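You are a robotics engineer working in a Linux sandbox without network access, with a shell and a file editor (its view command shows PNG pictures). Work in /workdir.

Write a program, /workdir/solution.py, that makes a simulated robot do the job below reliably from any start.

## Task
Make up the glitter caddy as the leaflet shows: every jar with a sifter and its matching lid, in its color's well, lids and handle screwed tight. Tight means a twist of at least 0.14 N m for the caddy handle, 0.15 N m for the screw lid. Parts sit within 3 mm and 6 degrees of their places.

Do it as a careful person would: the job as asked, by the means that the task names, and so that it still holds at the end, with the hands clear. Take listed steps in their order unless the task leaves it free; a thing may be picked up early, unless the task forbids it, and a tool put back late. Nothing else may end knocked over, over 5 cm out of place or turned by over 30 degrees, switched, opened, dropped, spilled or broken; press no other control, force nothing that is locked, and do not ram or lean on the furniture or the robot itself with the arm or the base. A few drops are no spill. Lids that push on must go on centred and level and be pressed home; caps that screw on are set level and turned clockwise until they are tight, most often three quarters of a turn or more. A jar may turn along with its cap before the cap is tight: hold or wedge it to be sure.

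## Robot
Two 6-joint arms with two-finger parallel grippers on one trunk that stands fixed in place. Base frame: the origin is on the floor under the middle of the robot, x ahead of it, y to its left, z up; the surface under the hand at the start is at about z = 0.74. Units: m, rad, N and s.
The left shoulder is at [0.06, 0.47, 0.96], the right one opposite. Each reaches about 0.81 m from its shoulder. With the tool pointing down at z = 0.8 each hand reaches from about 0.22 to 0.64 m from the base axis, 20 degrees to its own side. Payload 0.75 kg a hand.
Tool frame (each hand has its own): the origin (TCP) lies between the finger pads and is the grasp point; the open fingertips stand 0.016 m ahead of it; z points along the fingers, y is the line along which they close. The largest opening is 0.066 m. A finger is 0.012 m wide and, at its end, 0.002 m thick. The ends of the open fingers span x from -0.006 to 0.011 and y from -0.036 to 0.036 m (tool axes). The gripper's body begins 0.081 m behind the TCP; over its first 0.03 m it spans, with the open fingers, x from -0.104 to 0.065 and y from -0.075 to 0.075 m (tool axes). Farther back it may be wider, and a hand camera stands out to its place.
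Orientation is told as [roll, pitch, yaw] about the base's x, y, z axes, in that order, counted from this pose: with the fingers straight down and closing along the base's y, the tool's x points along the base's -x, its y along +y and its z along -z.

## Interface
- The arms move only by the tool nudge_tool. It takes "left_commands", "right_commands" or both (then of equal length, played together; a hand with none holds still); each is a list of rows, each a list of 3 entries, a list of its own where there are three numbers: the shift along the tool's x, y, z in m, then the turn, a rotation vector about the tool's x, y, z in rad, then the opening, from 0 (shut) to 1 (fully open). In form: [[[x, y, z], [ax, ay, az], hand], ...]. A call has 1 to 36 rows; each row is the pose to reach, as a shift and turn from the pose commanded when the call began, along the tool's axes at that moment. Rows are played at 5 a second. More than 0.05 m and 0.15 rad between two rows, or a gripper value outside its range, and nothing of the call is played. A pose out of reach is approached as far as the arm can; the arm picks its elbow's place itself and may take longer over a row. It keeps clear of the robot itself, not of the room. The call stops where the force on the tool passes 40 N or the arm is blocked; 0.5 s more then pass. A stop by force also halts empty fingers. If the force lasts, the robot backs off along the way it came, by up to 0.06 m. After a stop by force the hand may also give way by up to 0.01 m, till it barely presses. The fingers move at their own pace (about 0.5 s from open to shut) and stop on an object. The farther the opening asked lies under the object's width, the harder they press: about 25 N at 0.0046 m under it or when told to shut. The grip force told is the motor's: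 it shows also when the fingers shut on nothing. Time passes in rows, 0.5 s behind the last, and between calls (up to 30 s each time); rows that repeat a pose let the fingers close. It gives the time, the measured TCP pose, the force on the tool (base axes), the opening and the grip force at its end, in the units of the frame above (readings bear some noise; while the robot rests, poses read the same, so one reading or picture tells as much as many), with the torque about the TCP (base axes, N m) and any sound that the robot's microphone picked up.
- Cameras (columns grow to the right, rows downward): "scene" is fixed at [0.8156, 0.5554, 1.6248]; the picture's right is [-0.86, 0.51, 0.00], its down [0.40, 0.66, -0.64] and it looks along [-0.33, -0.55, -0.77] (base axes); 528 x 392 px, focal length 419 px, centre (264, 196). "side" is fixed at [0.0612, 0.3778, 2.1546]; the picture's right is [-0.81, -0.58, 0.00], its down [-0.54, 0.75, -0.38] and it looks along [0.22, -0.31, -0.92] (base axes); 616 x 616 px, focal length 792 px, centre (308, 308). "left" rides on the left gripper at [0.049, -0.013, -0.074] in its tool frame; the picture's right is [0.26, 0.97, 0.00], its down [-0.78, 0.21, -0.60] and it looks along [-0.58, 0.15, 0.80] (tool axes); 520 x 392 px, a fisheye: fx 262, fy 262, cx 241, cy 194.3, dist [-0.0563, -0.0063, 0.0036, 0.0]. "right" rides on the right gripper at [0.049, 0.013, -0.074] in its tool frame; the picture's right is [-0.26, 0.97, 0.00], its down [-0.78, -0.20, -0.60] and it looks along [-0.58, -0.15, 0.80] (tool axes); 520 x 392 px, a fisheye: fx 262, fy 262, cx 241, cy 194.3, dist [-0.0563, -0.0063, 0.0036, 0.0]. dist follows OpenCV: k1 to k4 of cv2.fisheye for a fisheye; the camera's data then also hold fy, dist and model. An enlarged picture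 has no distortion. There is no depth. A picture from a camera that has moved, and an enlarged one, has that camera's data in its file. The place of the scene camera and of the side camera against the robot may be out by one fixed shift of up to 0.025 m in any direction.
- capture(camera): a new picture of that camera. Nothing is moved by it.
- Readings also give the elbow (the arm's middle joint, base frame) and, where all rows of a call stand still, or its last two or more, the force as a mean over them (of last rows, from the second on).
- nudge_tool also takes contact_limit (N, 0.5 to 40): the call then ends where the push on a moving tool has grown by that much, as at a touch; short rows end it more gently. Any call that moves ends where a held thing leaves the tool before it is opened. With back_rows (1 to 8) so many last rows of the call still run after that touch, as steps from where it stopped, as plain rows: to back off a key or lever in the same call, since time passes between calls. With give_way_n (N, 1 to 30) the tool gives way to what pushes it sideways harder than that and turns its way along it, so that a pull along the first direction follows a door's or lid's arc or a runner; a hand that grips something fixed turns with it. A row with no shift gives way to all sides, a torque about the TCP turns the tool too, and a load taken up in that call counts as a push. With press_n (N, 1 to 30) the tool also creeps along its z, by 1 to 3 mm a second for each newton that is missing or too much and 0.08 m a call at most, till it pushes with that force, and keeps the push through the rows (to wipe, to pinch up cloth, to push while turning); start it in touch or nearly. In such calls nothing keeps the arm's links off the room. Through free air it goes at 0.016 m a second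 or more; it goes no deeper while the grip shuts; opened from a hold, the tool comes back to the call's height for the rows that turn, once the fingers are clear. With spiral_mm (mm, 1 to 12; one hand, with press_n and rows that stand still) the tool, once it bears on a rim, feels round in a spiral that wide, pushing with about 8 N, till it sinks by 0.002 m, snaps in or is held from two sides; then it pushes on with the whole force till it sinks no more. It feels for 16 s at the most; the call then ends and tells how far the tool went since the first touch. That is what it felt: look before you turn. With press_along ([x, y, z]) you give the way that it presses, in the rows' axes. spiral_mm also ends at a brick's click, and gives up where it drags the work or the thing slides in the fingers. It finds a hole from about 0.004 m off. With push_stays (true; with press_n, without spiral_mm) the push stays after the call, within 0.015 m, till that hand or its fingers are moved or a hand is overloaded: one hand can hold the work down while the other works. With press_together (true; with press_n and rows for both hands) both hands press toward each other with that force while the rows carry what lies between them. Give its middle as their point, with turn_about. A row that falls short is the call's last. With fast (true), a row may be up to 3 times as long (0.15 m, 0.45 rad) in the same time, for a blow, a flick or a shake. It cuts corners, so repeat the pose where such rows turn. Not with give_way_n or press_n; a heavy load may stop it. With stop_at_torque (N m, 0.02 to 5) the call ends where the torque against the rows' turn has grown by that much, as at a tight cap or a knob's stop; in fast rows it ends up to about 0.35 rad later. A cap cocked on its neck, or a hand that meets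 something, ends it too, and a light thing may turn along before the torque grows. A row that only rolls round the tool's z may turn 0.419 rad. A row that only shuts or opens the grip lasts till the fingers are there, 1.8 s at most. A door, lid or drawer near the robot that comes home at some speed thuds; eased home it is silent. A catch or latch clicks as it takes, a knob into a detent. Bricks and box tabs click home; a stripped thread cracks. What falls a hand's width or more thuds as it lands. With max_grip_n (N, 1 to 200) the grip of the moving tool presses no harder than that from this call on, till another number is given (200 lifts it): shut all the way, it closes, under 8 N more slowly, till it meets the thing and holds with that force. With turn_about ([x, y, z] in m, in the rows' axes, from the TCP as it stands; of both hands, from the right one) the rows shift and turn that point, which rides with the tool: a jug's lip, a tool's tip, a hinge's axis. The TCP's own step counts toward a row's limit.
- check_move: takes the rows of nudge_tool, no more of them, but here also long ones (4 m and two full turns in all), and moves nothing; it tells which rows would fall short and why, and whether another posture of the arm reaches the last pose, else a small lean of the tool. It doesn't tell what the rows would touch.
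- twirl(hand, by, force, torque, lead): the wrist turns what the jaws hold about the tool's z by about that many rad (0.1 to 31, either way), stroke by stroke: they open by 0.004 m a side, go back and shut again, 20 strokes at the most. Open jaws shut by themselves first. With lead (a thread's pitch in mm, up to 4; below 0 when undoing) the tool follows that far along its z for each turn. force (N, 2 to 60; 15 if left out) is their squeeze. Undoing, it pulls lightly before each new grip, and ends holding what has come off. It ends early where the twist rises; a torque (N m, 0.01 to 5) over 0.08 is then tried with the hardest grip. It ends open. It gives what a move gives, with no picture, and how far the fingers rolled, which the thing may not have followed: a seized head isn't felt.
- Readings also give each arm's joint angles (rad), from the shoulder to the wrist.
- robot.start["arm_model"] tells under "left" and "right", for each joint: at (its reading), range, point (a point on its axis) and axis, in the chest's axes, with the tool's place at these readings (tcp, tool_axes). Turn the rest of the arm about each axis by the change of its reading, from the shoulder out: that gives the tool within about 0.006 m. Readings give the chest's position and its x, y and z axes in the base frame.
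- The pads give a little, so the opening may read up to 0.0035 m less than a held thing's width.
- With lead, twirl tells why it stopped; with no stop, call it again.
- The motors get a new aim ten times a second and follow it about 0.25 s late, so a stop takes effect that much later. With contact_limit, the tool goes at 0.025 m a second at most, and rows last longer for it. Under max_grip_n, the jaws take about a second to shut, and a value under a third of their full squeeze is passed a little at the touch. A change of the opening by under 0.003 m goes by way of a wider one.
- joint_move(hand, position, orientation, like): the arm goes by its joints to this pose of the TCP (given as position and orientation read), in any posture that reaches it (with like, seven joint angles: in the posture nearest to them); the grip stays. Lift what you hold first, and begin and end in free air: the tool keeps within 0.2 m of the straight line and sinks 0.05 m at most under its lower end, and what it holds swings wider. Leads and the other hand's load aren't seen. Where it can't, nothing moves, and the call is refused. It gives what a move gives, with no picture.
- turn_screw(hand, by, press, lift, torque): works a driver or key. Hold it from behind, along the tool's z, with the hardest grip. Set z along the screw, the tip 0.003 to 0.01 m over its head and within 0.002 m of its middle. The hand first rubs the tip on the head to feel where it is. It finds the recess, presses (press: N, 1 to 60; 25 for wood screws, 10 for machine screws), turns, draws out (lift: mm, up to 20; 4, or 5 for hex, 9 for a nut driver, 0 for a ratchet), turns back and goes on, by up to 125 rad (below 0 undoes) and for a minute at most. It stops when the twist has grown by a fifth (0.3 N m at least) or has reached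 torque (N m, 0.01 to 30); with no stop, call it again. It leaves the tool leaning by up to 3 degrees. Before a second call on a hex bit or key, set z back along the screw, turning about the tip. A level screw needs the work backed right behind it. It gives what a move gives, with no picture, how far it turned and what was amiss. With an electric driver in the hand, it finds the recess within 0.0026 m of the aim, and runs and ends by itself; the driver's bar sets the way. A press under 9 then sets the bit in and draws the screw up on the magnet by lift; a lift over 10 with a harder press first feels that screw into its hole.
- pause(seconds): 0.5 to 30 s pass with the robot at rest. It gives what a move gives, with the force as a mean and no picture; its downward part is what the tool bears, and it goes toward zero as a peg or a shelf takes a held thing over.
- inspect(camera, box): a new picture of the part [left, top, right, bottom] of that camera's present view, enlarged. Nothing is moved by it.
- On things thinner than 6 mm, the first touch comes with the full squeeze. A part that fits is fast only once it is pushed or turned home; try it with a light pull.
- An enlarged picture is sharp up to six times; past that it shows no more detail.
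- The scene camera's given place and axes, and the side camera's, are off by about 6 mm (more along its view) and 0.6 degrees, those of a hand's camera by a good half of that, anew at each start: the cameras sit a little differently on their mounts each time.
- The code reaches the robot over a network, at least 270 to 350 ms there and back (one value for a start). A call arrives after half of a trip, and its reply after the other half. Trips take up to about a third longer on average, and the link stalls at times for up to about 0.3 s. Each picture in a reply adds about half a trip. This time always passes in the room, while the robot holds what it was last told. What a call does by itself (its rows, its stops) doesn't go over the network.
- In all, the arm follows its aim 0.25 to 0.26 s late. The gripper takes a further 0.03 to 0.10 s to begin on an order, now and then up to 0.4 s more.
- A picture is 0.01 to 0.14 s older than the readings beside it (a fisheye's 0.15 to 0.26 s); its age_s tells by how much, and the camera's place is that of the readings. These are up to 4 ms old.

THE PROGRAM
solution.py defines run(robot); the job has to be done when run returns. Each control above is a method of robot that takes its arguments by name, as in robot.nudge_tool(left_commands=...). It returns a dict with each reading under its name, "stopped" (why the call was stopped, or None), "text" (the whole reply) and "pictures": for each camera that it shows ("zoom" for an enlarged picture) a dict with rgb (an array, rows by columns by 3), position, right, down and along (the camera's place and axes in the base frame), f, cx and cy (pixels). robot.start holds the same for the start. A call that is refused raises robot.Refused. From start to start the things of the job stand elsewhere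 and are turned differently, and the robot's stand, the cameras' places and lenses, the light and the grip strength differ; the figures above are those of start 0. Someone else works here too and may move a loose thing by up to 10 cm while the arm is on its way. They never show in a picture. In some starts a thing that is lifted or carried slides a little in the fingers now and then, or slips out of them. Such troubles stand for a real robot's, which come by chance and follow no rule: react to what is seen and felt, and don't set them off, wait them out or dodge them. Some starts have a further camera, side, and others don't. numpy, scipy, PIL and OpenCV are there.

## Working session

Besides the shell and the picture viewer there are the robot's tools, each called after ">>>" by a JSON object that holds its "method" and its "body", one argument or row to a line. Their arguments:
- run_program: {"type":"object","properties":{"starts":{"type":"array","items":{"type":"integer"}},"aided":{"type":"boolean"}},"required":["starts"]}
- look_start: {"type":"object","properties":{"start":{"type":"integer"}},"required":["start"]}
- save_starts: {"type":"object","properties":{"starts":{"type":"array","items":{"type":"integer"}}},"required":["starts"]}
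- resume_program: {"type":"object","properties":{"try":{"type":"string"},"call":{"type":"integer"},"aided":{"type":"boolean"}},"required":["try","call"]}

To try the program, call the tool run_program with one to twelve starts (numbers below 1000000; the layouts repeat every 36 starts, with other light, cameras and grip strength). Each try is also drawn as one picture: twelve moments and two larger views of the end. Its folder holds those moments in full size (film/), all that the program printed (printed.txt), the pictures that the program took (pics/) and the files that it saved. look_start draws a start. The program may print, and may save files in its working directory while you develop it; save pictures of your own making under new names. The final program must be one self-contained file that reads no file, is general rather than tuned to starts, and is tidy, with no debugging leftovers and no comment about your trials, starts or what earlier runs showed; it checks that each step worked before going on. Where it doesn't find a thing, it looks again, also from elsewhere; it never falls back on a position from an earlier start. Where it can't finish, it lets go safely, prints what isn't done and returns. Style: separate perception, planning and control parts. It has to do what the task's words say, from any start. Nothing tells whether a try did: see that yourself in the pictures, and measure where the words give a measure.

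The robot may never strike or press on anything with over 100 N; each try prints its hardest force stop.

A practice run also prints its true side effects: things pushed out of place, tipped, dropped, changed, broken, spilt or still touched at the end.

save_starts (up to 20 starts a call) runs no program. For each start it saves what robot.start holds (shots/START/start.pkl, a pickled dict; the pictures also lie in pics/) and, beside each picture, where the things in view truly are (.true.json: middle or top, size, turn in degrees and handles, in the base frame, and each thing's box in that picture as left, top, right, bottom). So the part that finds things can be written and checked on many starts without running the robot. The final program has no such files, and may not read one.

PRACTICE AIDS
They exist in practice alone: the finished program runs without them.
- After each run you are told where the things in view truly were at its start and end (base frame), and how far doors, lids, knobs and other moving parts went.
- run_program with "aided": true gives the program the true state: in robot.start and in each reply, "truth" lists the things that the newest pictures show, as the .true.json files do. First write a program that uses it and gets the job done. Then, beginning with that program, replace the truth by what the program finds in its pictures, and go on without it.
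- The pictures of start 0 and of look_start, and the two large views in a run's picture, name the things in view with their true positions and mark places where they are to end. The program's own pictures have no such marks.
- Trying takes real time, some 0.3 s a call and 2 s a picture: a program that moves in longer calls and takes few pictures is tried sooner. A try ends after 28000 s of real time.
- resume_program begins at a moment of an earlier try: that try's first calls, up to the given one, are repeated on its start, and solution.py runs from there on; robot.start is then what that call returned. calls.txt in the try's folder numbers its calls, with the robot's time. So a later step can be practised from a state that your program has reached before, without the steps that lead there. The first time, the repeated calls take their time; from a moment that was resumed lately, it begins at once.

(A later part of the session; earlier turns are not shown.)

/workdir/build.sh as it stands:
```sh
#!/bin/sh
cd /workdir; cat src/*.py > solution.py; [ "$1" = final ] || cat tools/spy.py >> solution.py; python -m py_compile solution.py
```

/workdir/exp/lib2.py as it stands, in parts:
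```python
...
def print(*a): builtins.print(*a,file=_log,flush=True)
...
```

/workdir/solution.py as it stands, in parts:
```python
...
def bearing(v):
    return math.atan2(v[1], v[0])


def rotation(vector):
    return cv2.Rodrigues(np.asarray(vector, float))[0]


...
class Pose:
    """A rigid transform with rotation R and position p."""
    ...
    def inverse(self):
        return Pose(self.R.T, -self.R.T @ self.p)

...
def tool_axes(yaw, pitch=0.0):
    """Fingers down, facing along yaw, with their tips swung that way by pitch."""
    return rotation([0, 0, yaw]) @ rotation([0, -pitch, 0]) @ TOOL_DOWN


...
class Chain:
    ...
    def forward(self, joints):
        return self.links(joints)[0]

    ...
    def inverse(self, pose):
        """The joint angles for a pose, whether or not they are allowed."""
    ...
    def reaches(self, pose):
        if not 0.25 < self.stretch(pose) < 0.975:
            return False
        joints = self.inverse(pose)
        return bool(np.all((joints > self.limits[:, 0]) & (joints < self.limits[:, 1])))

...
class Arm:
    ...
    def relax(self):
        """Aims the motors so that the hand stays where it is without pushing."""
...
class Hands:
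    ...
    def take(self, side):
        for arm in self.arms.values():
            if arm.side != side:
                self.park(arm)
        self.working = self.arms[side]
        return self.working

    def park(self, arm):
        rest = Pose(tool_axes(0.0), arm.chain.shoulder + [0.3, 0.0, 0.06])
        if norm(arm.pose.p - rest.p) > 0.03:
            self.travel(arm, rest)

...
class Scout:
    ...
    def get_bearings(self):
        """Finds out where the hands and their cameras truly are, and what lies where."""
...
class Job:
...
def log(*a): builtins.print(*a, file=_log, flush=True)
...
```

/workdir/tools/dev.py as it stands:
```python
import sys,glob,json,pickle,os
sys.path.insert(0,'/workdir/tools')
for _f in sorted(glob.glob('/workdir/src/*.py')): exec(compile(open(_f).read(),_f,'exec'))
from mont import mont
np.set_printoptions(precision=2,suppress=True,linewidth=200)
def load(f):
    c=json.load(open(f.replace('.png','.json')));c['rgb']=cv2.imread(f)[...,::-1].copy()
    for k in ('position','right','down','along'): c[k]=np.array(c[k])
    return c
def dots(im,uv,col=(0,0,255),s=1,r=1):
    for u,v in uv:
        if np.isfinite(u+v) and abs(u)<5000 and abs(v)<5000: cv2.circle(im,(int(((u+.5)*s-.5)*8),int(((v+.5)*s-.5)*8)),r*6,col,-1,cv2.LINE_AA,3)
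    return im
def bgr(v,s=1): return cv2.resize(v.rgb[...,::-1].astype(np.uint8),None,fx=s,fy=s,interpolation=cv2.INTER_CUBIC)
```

```bash
cd /workdir && cat tools/last.py tools/ev.py tools/ed.py tools/data.py; ls tools exp shots | head -120
```

```text
exec(open('/workdir/tools/ev.py').read())
E=events(sys.argv[1]);lo,hi=int(sys.argv[2]),int(sys.argv[3]);size=int(sys.argv[4]) if len(sys.argv)>4 else 380;ims=[]
for e in E:
    if lo<=e['n']<=hi:
        v,W=state(e);im=(255*(bgr(v,size/520)/255)**.75).astype(np.uint8);cv2.putText(im,'%d %s'%(e['n'],e['who'][-1]),(2,12),0,.45,(0,255,255));ims.append(im)
mont(ims,'view/a.png',min(len(ims),1530//size))
exec(open('/workdir/tools/data.py').read())
def P_(r): return None if r is None else Pose(*r)
def events(run):
    d=glob.glob('/workdir/runs/'+run)[0];E=pickle.load(open(d+'/events.pkl','rb'))
    fs=sorted([f for f in glob.glob(d+'/pics/*_zoom.png')],key=lambda f:int(os.path.basename(f).split('_')[0]))
    byn={int(os.path.basename(f).split('_')[0]):f for f in fs}
    if len(fs)==len(E):
        for e,f in zip(E,fs): e['file']=f
    else: print('pictures',len(fs),'events',len(E))
    return E
def state(e):
    v=View(load(e['file']),P_(e['cam']),e['cast']);W=World();W.caddy=P_(e['caddy'])
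    for p,(r,pl,w) in zip(W.parts,e['parts']): p.pose,p.placed,p.well=P_(r),pl,w
    return v,W
def sub(f,a,b):
    f='/workdir/'+f;s=open(f).read(); assert s.count(a)>=1,(f,a); open(f,'w').write(s.replace(a,b,1))
def between(f,a,b,new):
    f='/workdir/'+f;s=open(f).read();i=s.index(a);j=s.index(b,i+1) if b else len(s);open(f,'w').write(s[:i]+new+s[j:])
exec(open('/workdir/tools/dev.py').read())
def dataset(s,run='021'):
    d='/workdir/runs/%s_start%d'%(run,s);D=pickle.load(open(d+'/data.pkl','rb'))
    fs=sorted(glob.glob(d+'/pics/*.png'));fs=[f for f in fs if '/000_' not in f]
    fs=fs[len(fs)-len(D):]
    for e,f in zip(D,fs):
        c=load(f);assert norm(c['position']-e['told'])<1e-3,(f,c['position'],e['told'])
        e['pic']=c;e['view']=View(c,Pose(e['R'],e['p']));e['file']=f
    return D
import time
from functools import partial
def balance(D):
    for a in (0,1):
        idx=[i for i,d in enumerate(D) if d['tag']=='survey'];k=idx[4];part=D[:k] if a==0 else D[k:];o=[]
        for d in part:
            if d['tag']=='survey':
                A,B=d['view'].chroma;v=d['view'];m=(np.abs(A+.08)<.08)&(np.abs(B+.06)<.12)&(v.rgb.min(2)>80)&(v.rgb.max(2)<190)
                if m.sum()>9000:o.append((np.median(A[m]),np.median(B[m])))
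        c=np.median(o,0)-MAT_CHROMA
        for d in part: d['view'].cast=np.float32(c)
def ident(truth):
    out=[];nj=nl=0
    for t in truth:
        n=t['name']
        if 'jar' in n: out.append((JAR,COLOURS[nj],t));nj+=1
        elif 'lid' in n: out.append((LID,COLOURS[nl],t));nl+=1
        elif n=='sifter': out.append((SIFTER,'white',t))
        elif 'handle' in n: out.append((HANDLE,'brown',t))
    return out
def crop(v,shape,paint,pose,size=300,txt='',r=None,edges=None):
    r=r or (.065 if shape is HANDLE else .04);c=v.project(pose.p);h=r*v.scale(pose.p);s=size/2/h
    M=np.array([[s,0,size/2-s*c[0]],[0,s,size/2-s*c[1]]]);im=cv2.warpAffine(v.rgb[...,::-1].copy(),M,(size,size),flags=cv2.INTER_CUBIC)
    im=(255*(im/255)**.7).astype(np.uint8)
    for e in (edges or partial(shape_edges,shape,paint))(pose.inverse()@v.pose.p):
        for u in v.project(pose@e.points)@M[:,:2].T+M[:,2]:
            if np.abs(u).max()<3000: cv2.circle(im,tuple((u*8).astype(int)),6,(0,0,255) if e.paint else (0,255,255),-1,cv2.LINE_AA,3)
    cv2.putText(im,txt,(2,12),0,.42,(255,255,255));return im
def worldmap(W,extra=()):
    H=W.heights();im=np.zeros(Grid.SHAPE+(3,),np.uint8);im[:]=(120,170,200);im[W.mat.margin>0]=(150,140,130)
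    m=W.clutter>0;im[m]=cv2.applyColorMap(np.uint8(np.clip((W.clutter-.745)/.2,0,1)*255),cv2.COLORMAP_JET)[m]
    im[H>.75]=(255,255,255);im=cv2.resize(im,None,fx=1.5,fy=1.5,interpolation=cv2.INTER_NEAREST);im=im[::-1,::-1].copy()
    def px(p): i,j=Grid.index(np.array(p));return (int((479-j)*1.5),int((269-i)*1.5))
    for p in W.parts:
        if p.pose: cv2.putText(im,p.paint[:2]+p.shape.name[0].upper(),tuple(np.add(px(p.pose.p),(-11,4))),0,.38,(0,0,0))
    for p in extra: cv2.circle(im,px(p),2,(0,0,255),-1)
    return im
exp:
e1.py
e2.py
e3.py
e4.py
e5.py
e6.py
e7.py
e8.py
lib.py
lib2.py
s18.py
src_old
src_v1

shots:
0
1
10
1001
1002
1003
11
113
12
123456
13
14
15
150
16
17
18
19
2
20
20006
20007
21
22
23
24
25
26
27
28
29
3
30
31
32
33
34
35
36
37
38
39
4
40
5
500001
5004
5005
6
7
700002
76
8
9
900003
999999

tools:
a1.py
a3.py
colstat.py
data.py
dev.py
ed.py
ev.py
f1.py
f2.py
g1.py
g2.py
h1.py
j1.py
j2.py
jar.py
kin.py
last.py
lay.py
map.py
mont.py
ortho.py
p1.py
p2.py
pnp0.py
s1.py
s2.py
show.py
spy.py
t1.py
t2.py
t3.py
t4.py
t5.py
t_caddy.py
t_caddy2.py
```

```bash
cd /workdir && grep -n "zoom" runs/023_start10/log.txt | awk '{print $2,$4,$5}' | tr '\n' ' ' | cut -c1-2500; grep "^STOCK.*\(gold jar\|sifter\)" runs/023_start10/log.txt; python tools/last.py 023_start10 190 198 500
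```

```text
#5 ['sweep', 'look'] #7 ['sweep', 'look'] #9 ['sweep', 'look'] #11 ['sweep', 'look'] #13 ['sweep', 'look'] #15 ['sweep', 'look'] #17 ['get_bearings', '_tour'] #19 ['get_bearings', '_tour'] #21 ['get_bearings', '_tour'] #24 ['get_bearings', '_tour'] #26 ['get_bearings', '_tour'] #28 ['get_bearings', '_tour'] #31 ['sweep', 'look'] #33 ['sweep', 'look'] #35 ['sweep', 'look'] #37 ['sweep', 'look'] #39 ['get_bearings', '_tour'] #41 ['get_bearings', '_tour'] #43 ['get_bearings', '_tour'] #46 ['get_bearings', '_tour'] #48 ['get_bearings', '_tour'] #50 ['get_bearings', '_tour'] #53 ['sweep', 'look'] #55 ['sweep', 'look'] #57 ['sweep', 'look'] #59 ['sweep', 'look'] #62 ['sweep', 'look'] #64 ['sweep', 'look'] #66 ['sweep', 'look'] #68 ['sweep', 'look'] #70 ['sweep', 'look'] #72 ['sweep', 'look'] #74 ['sweep', 'look'] #76 ['sweep', 'look'] #78 ['sweep', 'look'] #80 ['sweep', 'look'] #82 ['sweep', 'look'] #84 ['sweep', 'look'] #87 ['sweep', 'look'] #89 ['sweep', 'look'] #91 ['sweep', 'look'] #93 ['sweep', 'look'] #96 ['pick', 'spot'] #104 ['pick', 'check_hold'] #106 ['put_down', '_bring_over'] #111 ['put_down', 'spot'] #113 ['_fetch_caddy', 'drag_caddy'] #124 ['find_caddy_again', 'look'] #127 ['pick', 'spot'] #133 ['pick', 'check_hold'] #135 ['insert', '_bring_over'] #143 ['set_in', '_accept'] #145 ['pick', 'spot'] #152 ['pick', 'check_hold'] #154 ['insert', '_bring_over'] #167 ['set_in', '_accept'] #169 ['pick', 'spot'] #176 ['pick', 'check_hold'] #178 ['insert', '_bring_over'] #191 ['set_in', '_accept'] #193 ['pick', 'spot'] #195 ['look_round', 'look'] #197 ['look_round', 'look'] #199 ['look_round', 'look'] #201 ['look_round', 'look'] #203 ['look_round', 'look'] #205 ['look_round', 'look'] #208 ['pick', 'spot'] #210 ['look_round', 'look'] #212 ['look_round', 'look'] #214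 ['look_round', 'look'] #216 ['look_round', 'look'] #218 ['look_round', 'look'] 
STOCK gold jar None 
STOCK white sifter [ 297.8 -201.   757.9] ax[0. 0.] TRUE d[ 0.   0.5 -1.9] tilt 0 yaw -23.0
STOCK white sifter [351.  213.9 756.8] ax[0. 0.] TRUE d[ 0.4  0.1 -0.8] tilt 0 yaw -116.0
STOCK white sifter [ 440.9 -196.3  758. ] ax[0. 0.] TRUE d[ 0.   0.2 -2. ] tilt 0 yaw -72.0
STOCK white sifter [289.4 -44.8 757. ] ax[0. 0.] TRUE d[ 0.1  0.4 -1. ] tilt 0 yaw -3.0
STOCK white sifter [288.6  75.8 754.8] ax[0. 0.] TRUE d[   0.9 -120.2    1.2] tilt 0 yaw -3.0
STOCK gold jar None 
STOCK white sifter [ 297.8 -201.   757.9] ax[0. 0.] TRUE d[ 0.   0.5 -1.9] tilt 0 yaw -23.0
STOCK white sifter [351.  213.9 756.8] ax[0. 0.] TRUE d[ 0.4  0.1 -0.8] tilt 0 yaw -116.0
STOCK white sifter [ 440.9 -196.3  758. ] ax[0. 0.] TRUE d[ 0.   0.2 -2. ] tilt 0 yaw -72.0
STOCK white sifter [289.4 -44.8 757. ] ax[0. 0.] TRUE d[ 0.1  0.4 -1. ] tilt 0 yaw -3.0
STOCK white sifter [288.6  75.8 754.8] ax[0. 0.] TRUE d[   0.9 -120.2    1.2] tilt 0 yaw -3.0
STOCK gold jar [286.8  80.1 779.1] ax[9.4 8.2] TRUE d[ 1.   1.4 -3.1] tilt 0 yaw -48.0
STOCK white sifter [ 297.8 -201.   757.9] ax[0. 0.] TRUE d[-0.   0.4 -1.9] tilt 0 yaw -23.0
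STOCK white sifter [351.  213.9 756.8] ax[0. 0.] TRUE d[ 0.2 -0.  -0.8] tilt 0 yaw -116.0
STOCK white sifter [ 440.9 -196.3  758. ] ax[0. 0.] TRUE d[-0.   0.1 -2. ] tilt 0 yaw -72.0
STOCK white sifter [289.4 -44.8 757. ] ax[0. 0.] TRUE d[ 0.   0.3 -1. ] tilt 0 yaw -3.0
STOCK white sifter [283.8 369.9 753. ] ax[-30.7   2.4] TRUE d[ 0.1 -0.3  1. ] tilt 35 yaw 60.0
```

View /workdir/view/a.png

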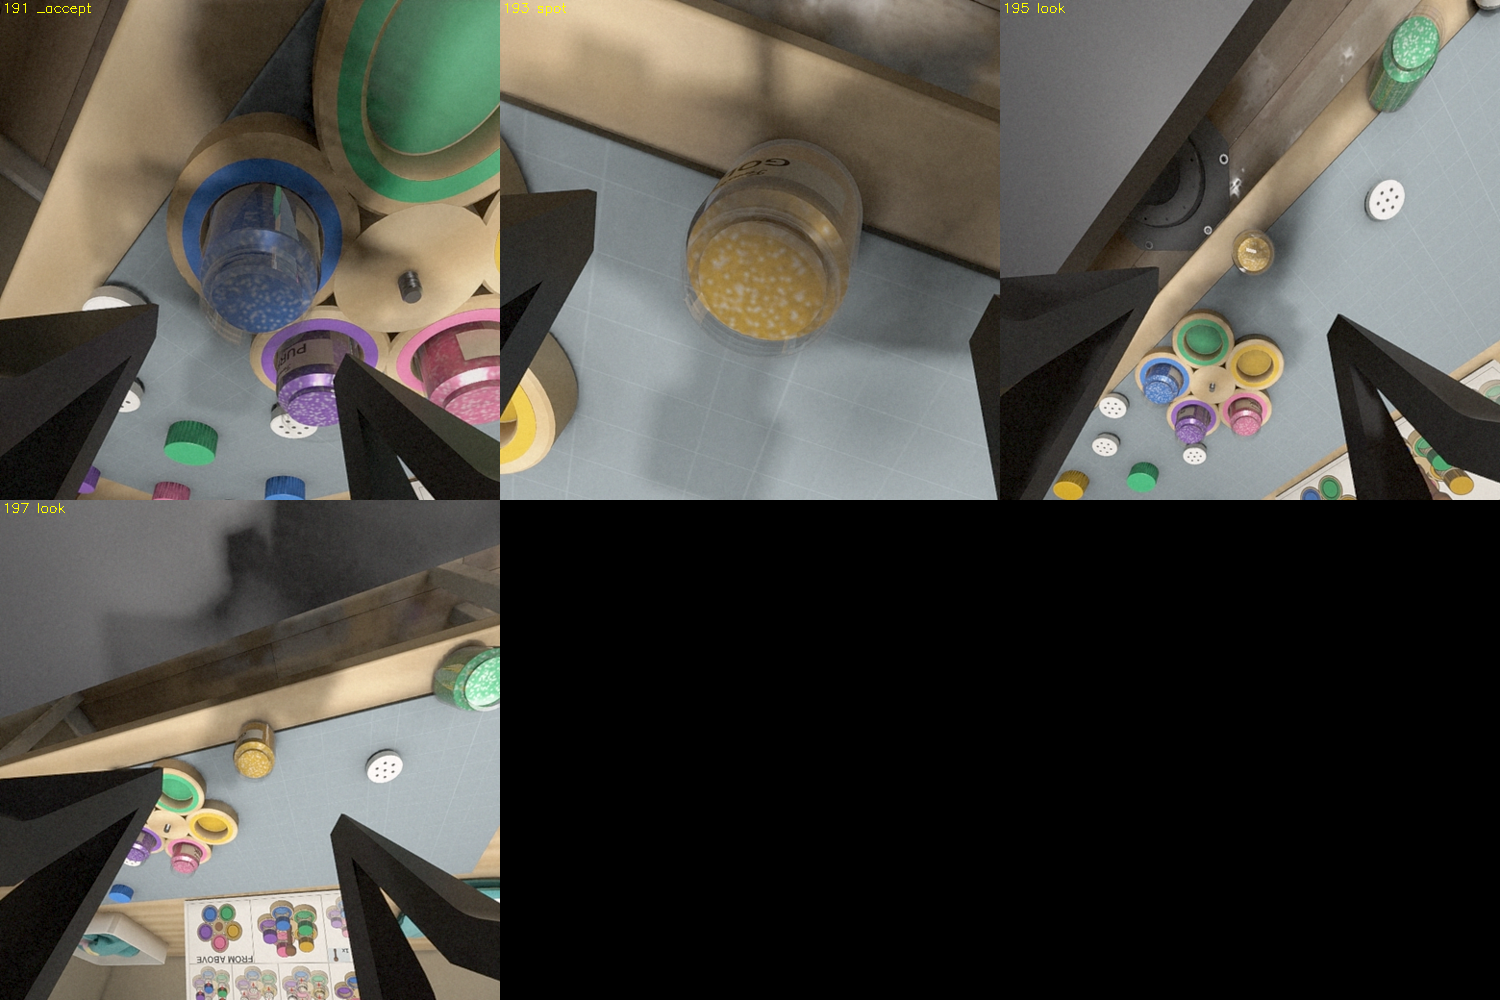

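```bash
cd /workdir && python tools/last.py 023_start23 170 195 500; for s in 7; do echo "=== $s"; grep -v "^  #" runs/023_start$s/log.txt | grep  "PICK\|SETBACK\|spot False\|None" | cut -c1-210 | tail -45; done
```

```text
=== 7
PICK t438 blue jar for the blue well [630.8 230.6 776.6] ax[0. 0.] left cost 0.9 slant 38 seat
ROUND white sifter None 
 spot False sup -0.22 vis 1.00 [608.  300.8 777.2] ax[-21.2 -12.4] TRUE d[-2.  -2.2 -1.2] tilt 0 yaw 156.0
PICK t448 blue jar for the blue well [608.  300.8 777.2] ax[-21.2 -12.4] left cost 0.9 slant 38 seat
ROUND white sifter None 
 spot False sup 0.23 vis 0.96 [606.1 299.  775.5] ax[0. 0.] TRUE d[-0.1 -0.3  0.5] tilt 0 yaw 156.0
PICK t464 blue jar for the blue well [606.1 299.  775.5] ax[0. 0.] left cost 1.0 slant 38 seat
PICK t507 gold jar for the gold well [527.4 446.3 767.9] ax[0. 0.] left cost 0.6 slant 20 seat
PICK t543 green jar for the green well [340.8 375.9 776.9] ax[0. 0.] left cost 0.4 slant 20 seat
PICK t603 white sifter for the purple well [ 686.  -348.8  751.1] ax[0. 0.] right cost 0.4 slant 20 seat
SETBACK #344 the sifter for the purple well doesn't sit in its place sup 0.75 vis 1.00
ROUND white sifter None 
ROUND white sifter None 
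PICK t647 white sifter for the purple well [ 439.8 -177.6  815.6] ax[9.1 3.6] right cost 0.0 slant 0 seat
PICK t680 white sifter for the pink well [ 470.2 -401.7  757.9] ax[0. 0.] right cost 0.0 slant 0 seat
STOCK white sifter None 
PICK t750 white sifter for the blue well [559.7 244.8 757.5] ax[0. 0.] left cost 2.2 slant 0 [366.   42.  755.7] ax[0. 0.]
PICK t788 white sifter for the blue well [364.7  39.5 758.2] ax[ 0.5 -0.7] right cost 0.1 slant 10 seat
PICK t823 white sifter for the gold well [325.5 121.5 754.1] ax[-23.3   0.1] left cost 0.5 slant 30 seat
STOCK white sifter None 
STOCK white sifter None 
STOCK white sifter None 
SETBACK #539 the sifter for the green well wasn't found sup 0.76 vis 1.00
ROUND white sifter None 
STOCK white sifter None 
STOCK white sifter None 
STOCK white sifter None 
SETBACK #608 the sifter for the green well wasn't found sup 0.73 vis 1.00
ROUND white sifter None 
STOCK white sifter None 
STOCK white sifter None 
STOCK white sifter None 
SETBACK #675 the sifter for the green well wasn't found sup 0.73 vis 1.00
ROUND white sifter None 
STOCK white sifter None 
STOCK white sifter None 
STOCK white sifter None 
SETBACK #744 the sifter for the green well wasn't found sup 0.74 vis 1.00
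ROUND white sifter None 
STOCK white sifter None 
STOCK white sifter None 
STOCK white sifter None 
SETBACK #811 the sifter for the green well wasn't found sup 0.74 vis 1.00
ROUND white sifter None 
SETBACK #817 too many tries with the sifter for the green well sup 0.73 vis 1.00
```

View /workdir/view/a.png

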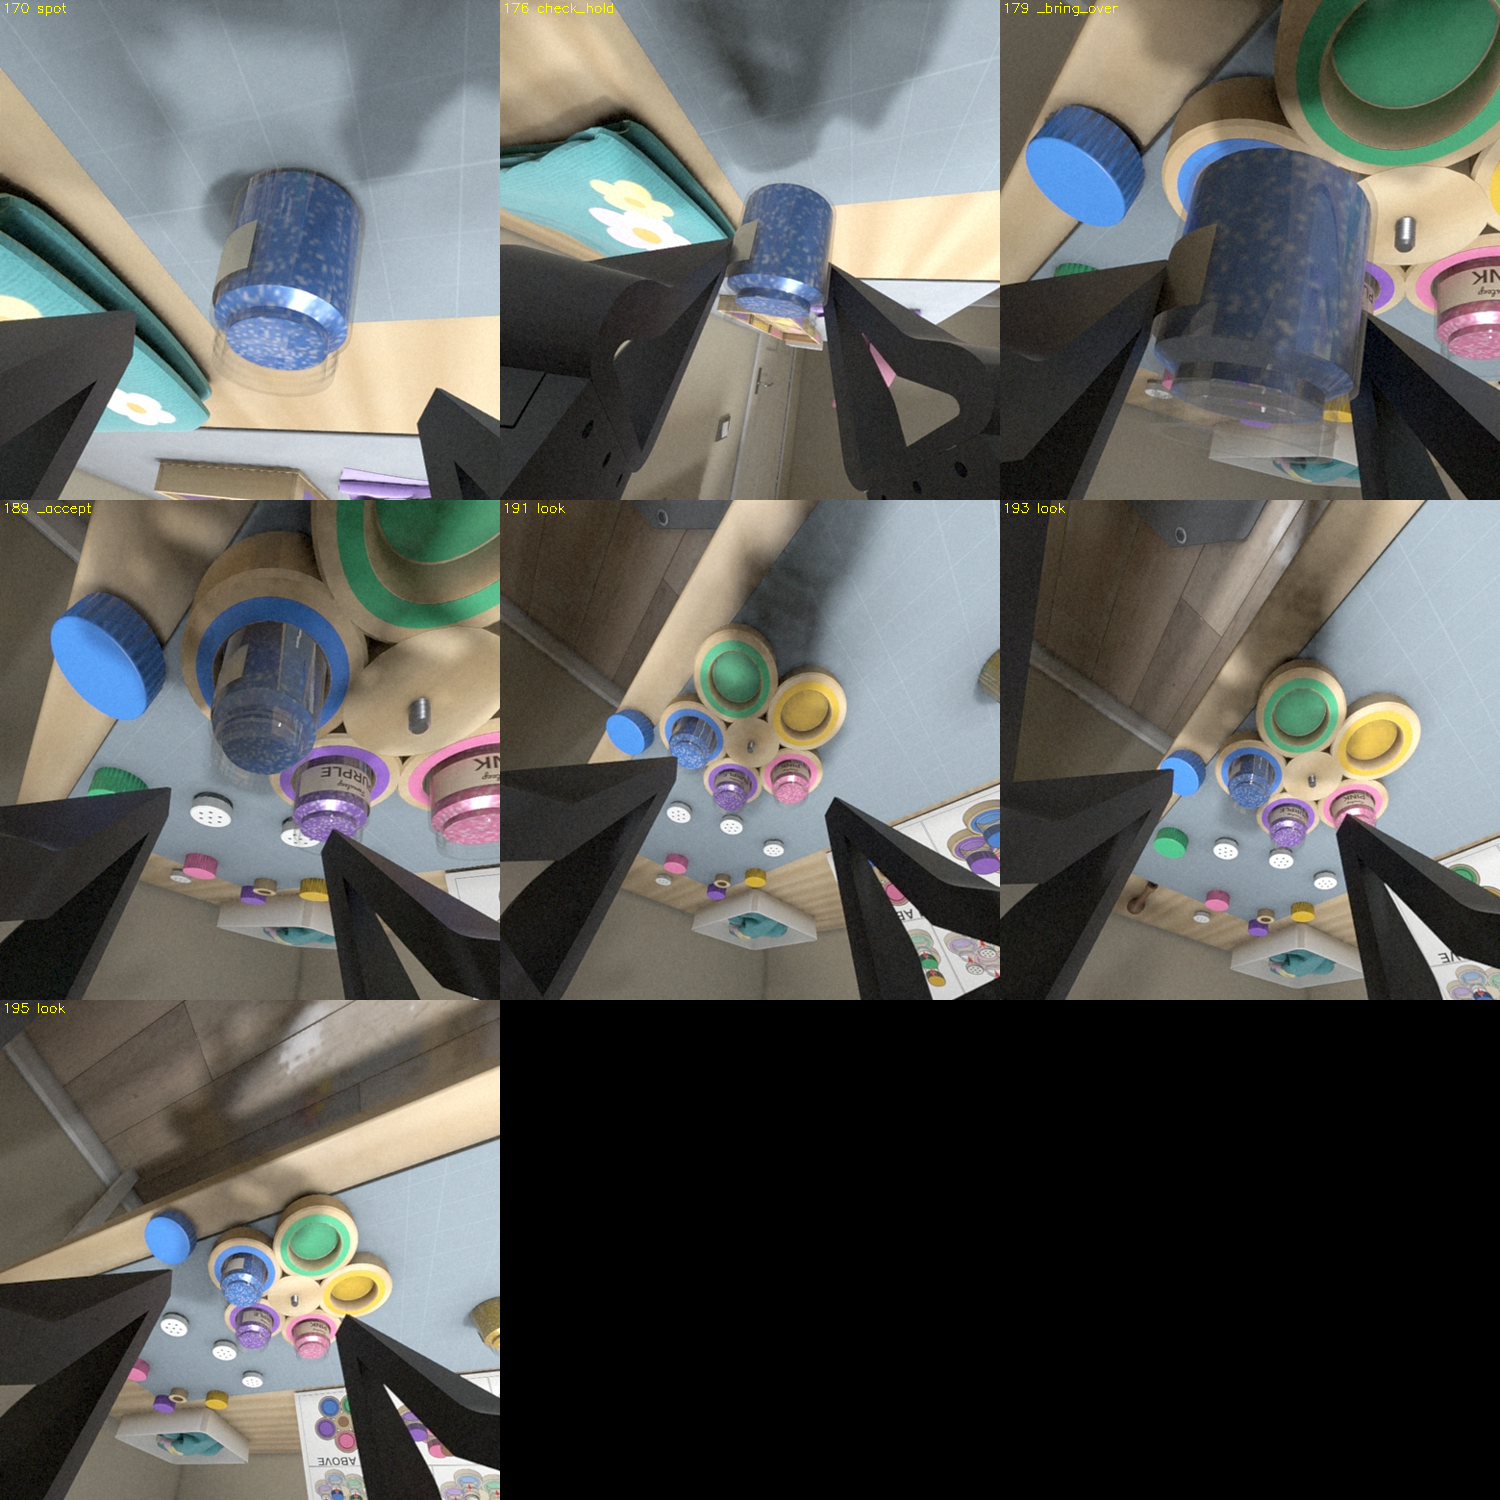

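```bash
cd /workdir && for s in 18 9; do echo "=== $s"; sed -n '/PICK.*handle/,$p' runs/023_start$s/log.txt | grep -v "^  #.*[0-9]  $" | grep -v "^STOCK\|zoom" | cut -c1-230 | head -64; done
```

```text
=== 18
PICK t1035 brown handle [ 594.2 -388.3  805.7] ax[0. 0.] right cost 0.0 slant 0 seat
 spot True sup 0.48 vis 0.89 [ 594.  -388.2  806.9] ax[0.6 0.1] TRUE d[ 0.  -0.3 -2.9] tilt 0 yaw -27.0
 lined [-0.3  0.6  7.7]
 hold sup 0.67 vis 0.62 grip pt [1.4 0.1 5.9] ax [-22.3  -0.3] [ 606.  -385.5  867.8] ax[-20.2  -5.9] TRUE d[-14.   -3.9  -6.8] tilt 1 yaw -27.0
 hold sup 0.66 vis 0.45 grip pt [1.3 1.4 5.3] ax [-23.8  -0.7] [ 306.5 -109.7  886.9] ax[1.6 1.8] TRUE d[13.9  9.5 -2.9] tilt 21 yaw 167.0
SETBACK #544 the handle sits askew in the fingers sup 0.66 vis 0.45
 hold sup 0.65 vis 0.47 grip pt [1.8 1.6 4.9] ax [-24.4  -1.4] [ 303.8 -112.   901.4] ax[2.3 3.6] TRUE d[13.5 10.8 -3.4] tilt 20 yaw 167.0
 hold sup 0.71 vis 0.55 grip pt [1.9 2.  5.3] ax [-24.7  -1.6] [ 248.9 -269.2  840.4] ax[0.5 0.6] TRUE d[13.6 11.6 -3.4] tilt 23 yaw 166.0
ROUND brown handle None 
 spot False sup 0.14 vis 1.00 None 
 caddy sup 0.73 vis 1.00 step [-0.3  0.3 -0.1  0. ] TRUE d[ 0.5  0.6 -1.2  0.1]
ROUND brown handle [ 289.  -243.2  760.3] ax[-8.5 -5.3  0.1] TRUE d[ 0.7  0.3 -3.3] tilt 91 yaw 123.0
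PICK t1093 brown handle [ 289.  -243.2  760.3] ax[-8.5 -5.3  0.1] right cost 3.1 slant -65 [ 306. -243.  804.] ax[0. 0.]
  #565 nudge r 10  t1097 [ 232.  -263.1  834.9] q6 1.22 F [1 0 3] Tz -0.17 gap 65.9/0  ["right hand out of reach, approached as far as the arm can: row 8 (row 8: the arm would meet the robot's body; short by 0.011 m and 0.052 rad)
SETBACK #565 a pose was out of the right arm's reach sup 0.73 vis 1.00
ROUND brown handle [ 289.  -243.2  760.3] ax[-8.5 -5.3  0.1] TRUE d[ 0.7  0.3 -3.3] tilt 91 yaw 123.0
PICK t1104 brown handle [ 289.  -243.2  760.3] ax[-8.5 -5.3  0.1] right cost 3.1 slant -65 [ 306. -243.  804.] ax[0. 0.]
  #571 nudge r 10  t1107 [ 229.7 -285.3  837. ] q6 1.27 F [0 1 3] Tz -0.12 gap 65.9/0  ["right hand out of reach, approached as far as the arm can: row 8 (row 8: the arm would meet the robot's body; short by 0.011 m and 0.035 rad)
SETBACK #571 a pose was out of the right arm's reach sup 0.73 vis 1.00
ROUND brown handle [ 289.  -243.2  760.3] ax[-8.5 -5.3  0.1] TRUE d[ 0.7  0.3 -3.3] tilt 91 yaw 123.0
PICK t1113 brown handle [ 289.  -243.2  760.3] ax[-8.5 -5.3  0.1] right cost 3.1 slant -65 [ 306. -243.  804.] ax[0. 0.]
  #577 nudge r 10  t1117 [ 229.7 -289.5  837.4] q6 1.29 F [0 1 3] Tz -0.12 gap 65.9/0  ["right hand out of reach, approached as far as the arm can: row 8 (row 8: the arm would meet the robot's body; short by 0.014 m and 0.035 rad)
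SETBACK #577 a pose was out of the right arm's reach sup 0.73 vis 1.00
ROUND brown handle [ 289.  -243.2  760.3] ax[-8.5 -5.3  0.1] TRUE d[ 0.7  0.3 -3.3] tilt 91 yaw 123.0
PICK t1123 brown handle [ 289.  -243.2  760.3] ax[-8.5 -5.3  0.1] right cost 3.1 slant -65 [ 306. -243.  804.] ax[0. 0.]
  #583 nudge r 10  t1126 [ 229.7 -287.4  837.1] q6 1.32 F [1 1 3] Tz -0.11 gap 65.9/0  ["right hand out of reach, approached as far as the arm can: row 8 (row 8: the arm would meet the robot's body; short by 0.011 m and 0.035 rad)
SETBACK #583 a pose was out of the right arm's reach sup 0.73 vis 1.00
ROUND brown handle [ 289.  -243.2  760.3] ax[-8.5 -5.3  0.1] TRUE d[ 0.7  0.3 -3.3] tilt 91 yaw 123.0
SETBACK #588 too many tries with the handle sup 0.73 vis 1.00
=== 9
PICK t1112 brown handle [ 609.5 -387.2  804. ] ax[0. 0.] right cost 0.1 slant 0 seat
 spot True sup 0.44 vis 0.91 [ 608.4 -386.9  804.7] ax[-0.1  0.1] TRUE d[-0.2  0.4 -0.7] tilt 0 yaw -73.0
 lined [0.4 0.5 8.8]
 hold sup 0.53 vis 0.63 grip pt [0.2 0.7 9.9] ax [-22.6  -0.7] [ 597.5 -373.4  863.9] ax[ 12.2 -18.8] TRUE d[  8.7 -13.1  -2.9] tilt 0 yaw -72.0
 hold sup 0.68 vis 0.49 grip pt [1.7 1.9 7.4] ax [-23.3  -2.1] [ 332.3 -112.9  892.5] ax[0.2 1.7] TRUE d[13.4 11.8  0.5] tilt 22 yaw 16.0
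SETBACK #604 the handle sits askew in the fingers sup 0.68 vis 0.49
 hold sup 0.67 vis 0.45 grip pt [1.7 1.8 7.2] ax [-23.3  -3.2] [ 329.9 -115.8  904.9] ax[0.3 3.6] TRUE d[12.8 12.6  0.1] tilt 21 yaw 17.0
 hold sup 0.67 vis 0.49 grip pt [2.  2.  6.5] ax [-23.3  -4.2] [ 261.5 -257.2  841.9] ax[0.1 1.2] TRUE d[14.5 10.4  0.1] tilt 23 yaw 0.0
ROUND brown handle None 
 spot False sup 0.14 vis 0.97 None 
 caddy sup 0.77 vis 1.00 step [-0.9  1.2 -0.1  0. ] TRUE d[0.7 1.6 1.4 0.2]
ROUND brown handle [ 294.1 -238.8  756.1] ax[-9.1 -4.1  0.2] TRUE d[1.9 1.9 0.9] tilt 91 yaw -66.0
PICK t1164 brown handle [ 294.1 -238.8  756.1] ax[-9.1 -4.1  0.2] right cost 3.1 slant 65 [ 315. -240.  804.] ax[0. 0.]
  #626 nudge r 5  t1172 [ 226.6 -252.2  825.6] q6 -1.62 F [1 0 1] Tz -0.09 gap 66.0/0  ["right hand out of reach, approached as far as the arm can: row 3 (row 3: the arm would meet the robot's body; short by 0.005 m and 0.105 rad)
SETBACK #626 a pose was out of the right arm's reach sup 0.77 vis 1.00
ROUND brown handle [ 294.1 -238.8  756.1] ax[-9.1 -4.1  0.2] TRUE d[1.9 1.9 0.9] tilt 91 yaw -66.0
PICK t1182 brown handle [ 294.1 -238.8  756.1] ax[-9.1 -4.1  0.2] right cost 3.1 slant 65 [ 315. -240.  804.] ax[0. 0.]
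  #634 nudge r 5  t1188 [ 225.6 -261.5  826.1] q6 -1.65 F [ 0 -3  1] Tz -0.12 gap 66.0/0  ["right hand out of reach, approached as far as the arm can: row 3 (row 3: the arm would meet the robot's body; short by 0.006 m and 0.052 r
SETBACK #634 a pose was out of the right arm's reach sup 0.77 vis 1.00
 #635 REFUSED joint_move it found no way there; nothing moved
SETBACK #635 the robot refused a call: it found no way there; nothing moved sup 0.77 vis 1.00
 #636 REFUSED joint_move it found no way there; nothing moved
SETBACK #636 the robot refused a call: it found no way there; nothing moved sup 0.77 vis 1.00
 #637 REFUSED joint_move it found no way there; nothing moved
SETBACK #637 the robot refused a call: it found no way there; nothing moved sup 0.77 vis 1.00
 #638 REFUSED joint_move it found no way there; nothing moved
SETBACK #638 the robot refused a call: it found no way there; nothing moved sup 0.77 vis 1.00
 #639 REFUSED joint_move it found no way there; nothing moved
SETBACK #639 the robot refused a call: it found no way there; nothing moved sup 0.77 vis 1.00
SETBACK #639 too many tries with the handle sup 0.77 vis 1.00
 #640 REFUSED joint_move it found no way there; nothing moved
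SETBACK #640 the robot refused a call: it found no way there; nothing moved sup 0.77 vis 1.00
Traceback (most recent call last):
  File "solution.py", line 1218, in _call
    return getattr(self.robot, name)(**arguments)
           ~~~~~~~~~~~~~~~~~~~~~~~~~^^^^^^^^^^^^^
  File "solution.py", line 1784, in f
    try: r = getattr(s.rb, name)(**k)
             ~~~~~~~~~~~~~~~~~~~^^^^^
Refused: it found no way there; nothing moved

The above exception was the direct cause of the following exception:

Traceback (most recent call last):
  File "solution.py", line 1862, in run
    try: _run(_spy)
         ~~~~^^^^^^
  File "solution.py", line 1770, in run
    job.hands.park(arm)
    ~~~~~~~~~~~~~~^^^^^
  File "solution.py", line 1362, in park
    self.travel(arm, rest)
    ~~~~~~~~~~~^^^^^^^^^^^
  File "solution.py", line 1370, in travel
    arm.follow(route(arm.chain, arm.joints, goal, points, Obstacles.for_travel(self.world, arm.load)))
    ~~~~~~~~~~^^^^^^^^^^^^^^^^^^^^^^^^^^^^^^^^^^^^^^^^^^^^^^^^^^^^^^^^^^^^^^^^^^^^^^^^^^^^^^^^^^^^^^^^
  File "solution.py", line 1267, in follow
    self.relax()
    ~~~~~~~~~~^^
```

```bash
cd /workdir && python tools/last.py 023_start18 532 550 380; cp view/a.png view/b.png; python tools/last.py 023_start9 592 610 380; python -c "
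import cv2,numpy as np
a,b=cv2.imread('view/a.png'),cv2.imread('view/b.png');cv2.imwrite('view/a.png',np.vstack([b[:380],a[:380]]))"
```

```text
(no output)
```

View /workdir/view/a.png

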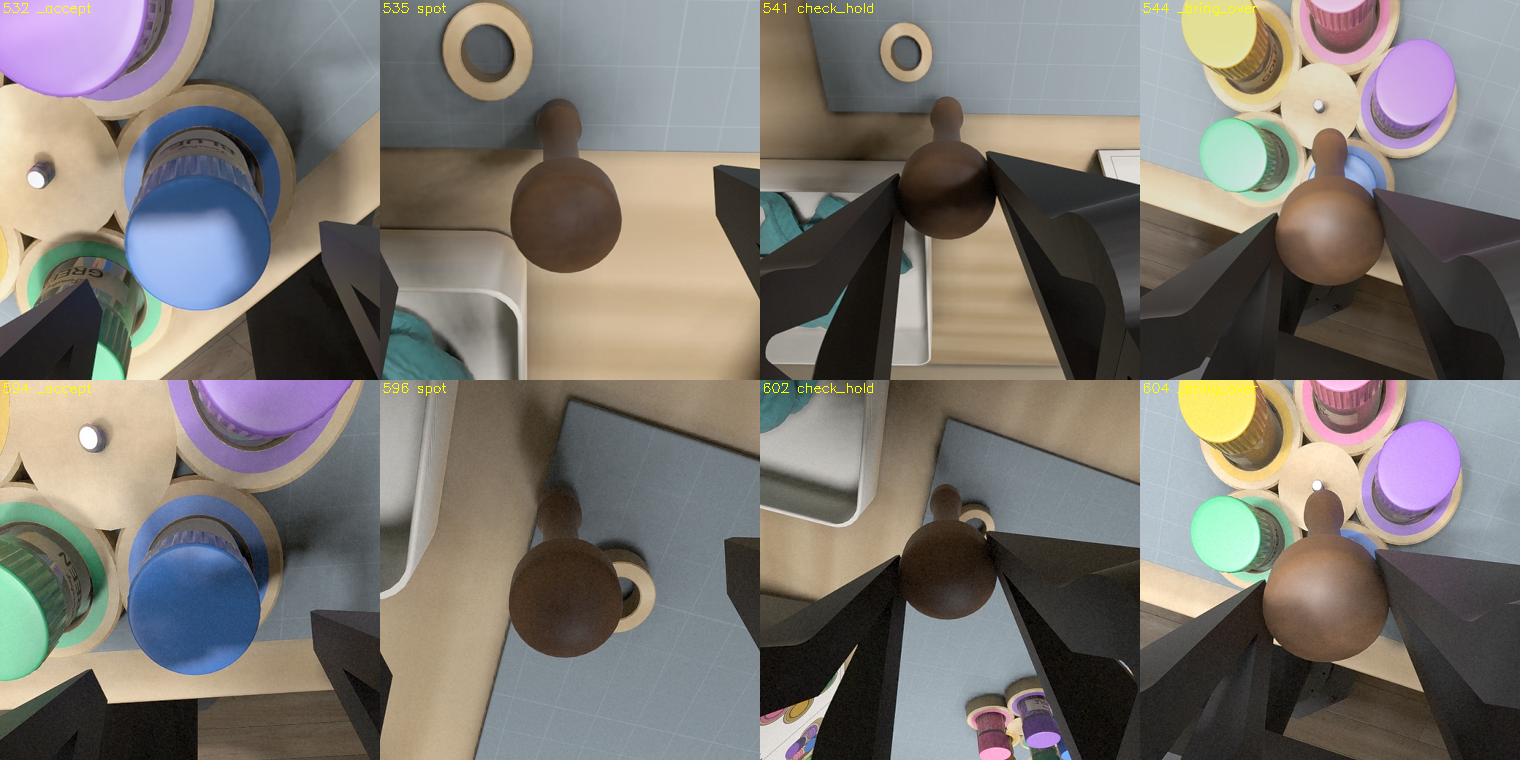

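```bash
cd /workdir && cat > exp/e9.py <<'EOF'

def _probe(job):
    import re
    rb = _spy.rb; out = []
    rng = np.random.default_rng(0)
    for side in SIDES:
        arm = job.hands.take(side); job.hands.park(arm); arm.relax()
        aim = arm.chain.forward(arm.command); sg = -1 if side == 'right' else 1
        n = 0
        while n < (150 if side == 'right' else 60):
            y = sg * rng.uniform(-0.15, 0.6); z = rng.uniform(0.75, 1.0)
            yaw = bearing(np.array([0.25, y, 0]) - arm.chain.shoulder)
            R = tool_axes(yaw, rng.uniform(-0.3, 1.1)) @ rotation([rng.uniform(-.6, .6), 0, 0]) @ rotation([0, 0, rng.uniform(-2.6, 2.6)])
            poses = [Pose(R, [x, y, z]) for x in np.arange(0.42, 0.1, -0.01)]
            poses = [p for p in poses if arm.chain.reaches(p)][:30]
            if len(poses) < 10: continue
            lead = [arm.chain.forward(q) for q in np.linspace(arm.command, arm.chain.inverse(poses[0]), 6)[1:-1]]
            rows = [[s[:3].tolist(), s[3:].tolist(), 1.0] for s in map(aim.step_to, lead + poses)]
            n += 1
            try: r = rb.check_move(**{side + '_commands': rows})
            except rb.Refused as e: log('REF', e); continue
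            out.append((side, [(p.R, p.p) for p in lead + poses], r['text']))
    pickle.dump(out, open('probe.pkl', 'wb'))
def _assemble(job):
    job.scout.get_bearings()
    if PROBE: _probe(job)
Job.assemble = _assemble
EOF
./build.sh && echo "PROBE = True" >> solution.py && cat exp/e9.py >> solution.py
```

```text
(no output)
```

>>> {"method": "run_program", "body": {
  "starts": [1],
  "aided": true
}}

```text
start 1: the program ran to its end; ended at 183 s after 264 calls; force stops 0; side effects: none; picture: runs/024_start1/film.png
truly, at the start (base frame, m): caddy base middle [0.536, -0.05, 0.765], turned -90.0 degrees; sifter middle [0.634, 0.337, 0.756], turned 12.0 degrees; sealed glitter jar middle [0.532, 0.394, 0.773], turned 149.0 degrees; sifter middle [0.632, 0.104, 0.756], turned -124.0 degrees; sealed glitter jar middle [0.38, -0.007, 0.776], turned 25.0 degrees; sifter middle [0.326, 0.093, 0.753], turned 57.0 degrees; sealed glitter jar middle [0.366, 0.202, 0.776], turned -56.0 degrees; sifter middle [0.304, -0.168, 0.748], turned -167.0 degrees; sealed glitter jar middle [0.486, 0.298, 0.776], turned 46.0 degrees; sifter middle [0.367, -0.475, 0.756], turned -66.0 degrees; sealed glitter jar middle [0.532, 0.154, 0.776], turned 113.0 degrees; caddy handle middle [0.469, -0.286, 0.804], turned -78.0 degrees; screw lid middle [0.558, -0.488, 0.757], turned 57.0 degrees; screw lid middle [0.408, -0.296, 0.759], turned 91.0 degrees; screw lid middle [0.345, -0.253, 0.759], turned -7.0 degrees; screw lid middle [0.541, -0.39, 0.759], turned -137.0 degrees
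truly, at the end (base frame, m): caddy base middle [0.536, -0.05, 0.765], turned -90.0 degrees; sifter middle [0.634, 0.337, 0.756], turned 12.0 degrees; sealed glitter jar middle [0.532, 0.394, 0.773], turned 149.0 degrees; sifter middle [0.632, 0.104, 0.756], turned -124.0 degrees; sealed glitter jar middle [0.38, -0.007, 0.776], turned 25.0 degrees; sifter middle [0.326, 0.093, 0.753], turned 57.0 degrees; sealed glitter jar middle [0.366, 0.202, 0.776], turned -56.0 degrees; sifter middle [0.304, -0.168, 0.748], turned -167.0 degrees; sealed glitter jar middle [0.486, 0.298, 0.776], turned 46.0 degrees; sifter middle [0.367, -0.475, 0.756], turned -66.0 degrees; sealed glitter jar middle [0.532, 0.154, 0.776], turned 113.0 degrees; caddy handle middle [0.469, -0.286, 0.804], turned -78.0 degrees; screw lid middle [0.558, -0.488, 0.757], turned 57.0 degrees; screw lid middle [0.408, -0.296, 0.759], turned 91.0 degrees; screw lid middle [0.345, -0.253, 0.759], turned -7.0 degrees; screw lid middle [0.541, -0.39, 0.759], turned -137.0 degrees
done 0/16, calls 54, pictures 22, cpu 30 s, setbacks 0
```

```bash
cd /workdir && ls runs/024_start1 && python - <<'EOF'
import pickle,collections,re
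P=pickle.load(open('runs/024_start1/probe.pkl','rb'))
print(len(P))
for s,p,t in P[:6]: print(s,len(p),t[:700].replace('\n',' | '));print()
EOF
```

```text
calls.txt
events.pkl
film
film.png
log.txt
map50.pkl
moves.pkl
pics
printed.txt
probe.pkl
solution.py
210
right 34 right hand would fall short: row 26, 27, 28, 29, 30, 31, 32, 33, 34 (row 26: the arm would meet the robot's body; short by 0.009 m and 0.0 rad; no clear posture reaches the last pose from here)

right 18 right hand would fall short: row 5, 6, 7, 8, 9, 10, 11, 12, 13, 14, 15, 16, 17, 18 (row 5: the arm would meet the robot's body; short by 0.01 m and 0.052 rad; no clear posture reaches the last pose from here)

right 34 every row is in reach

right 34 right hand would fall short: row 21, 22, 23, 24, 25, 26, 27, 28, 29, 30, 31, 32, 33, 34 (row 21: the arm would meet the robot's body; short by 0.005 m and 0.0 rad; no clear posture reaches the last pose from here)

right 21 every row is in reach

right 34 right hand would fall short: row 27, 28, 29, 30, 31, 32, 33, 34 (row 27: the arm would meet the robot's body; short by 0.004 m and 0.0 rad; no clear posture reaches the last pose from here)
```

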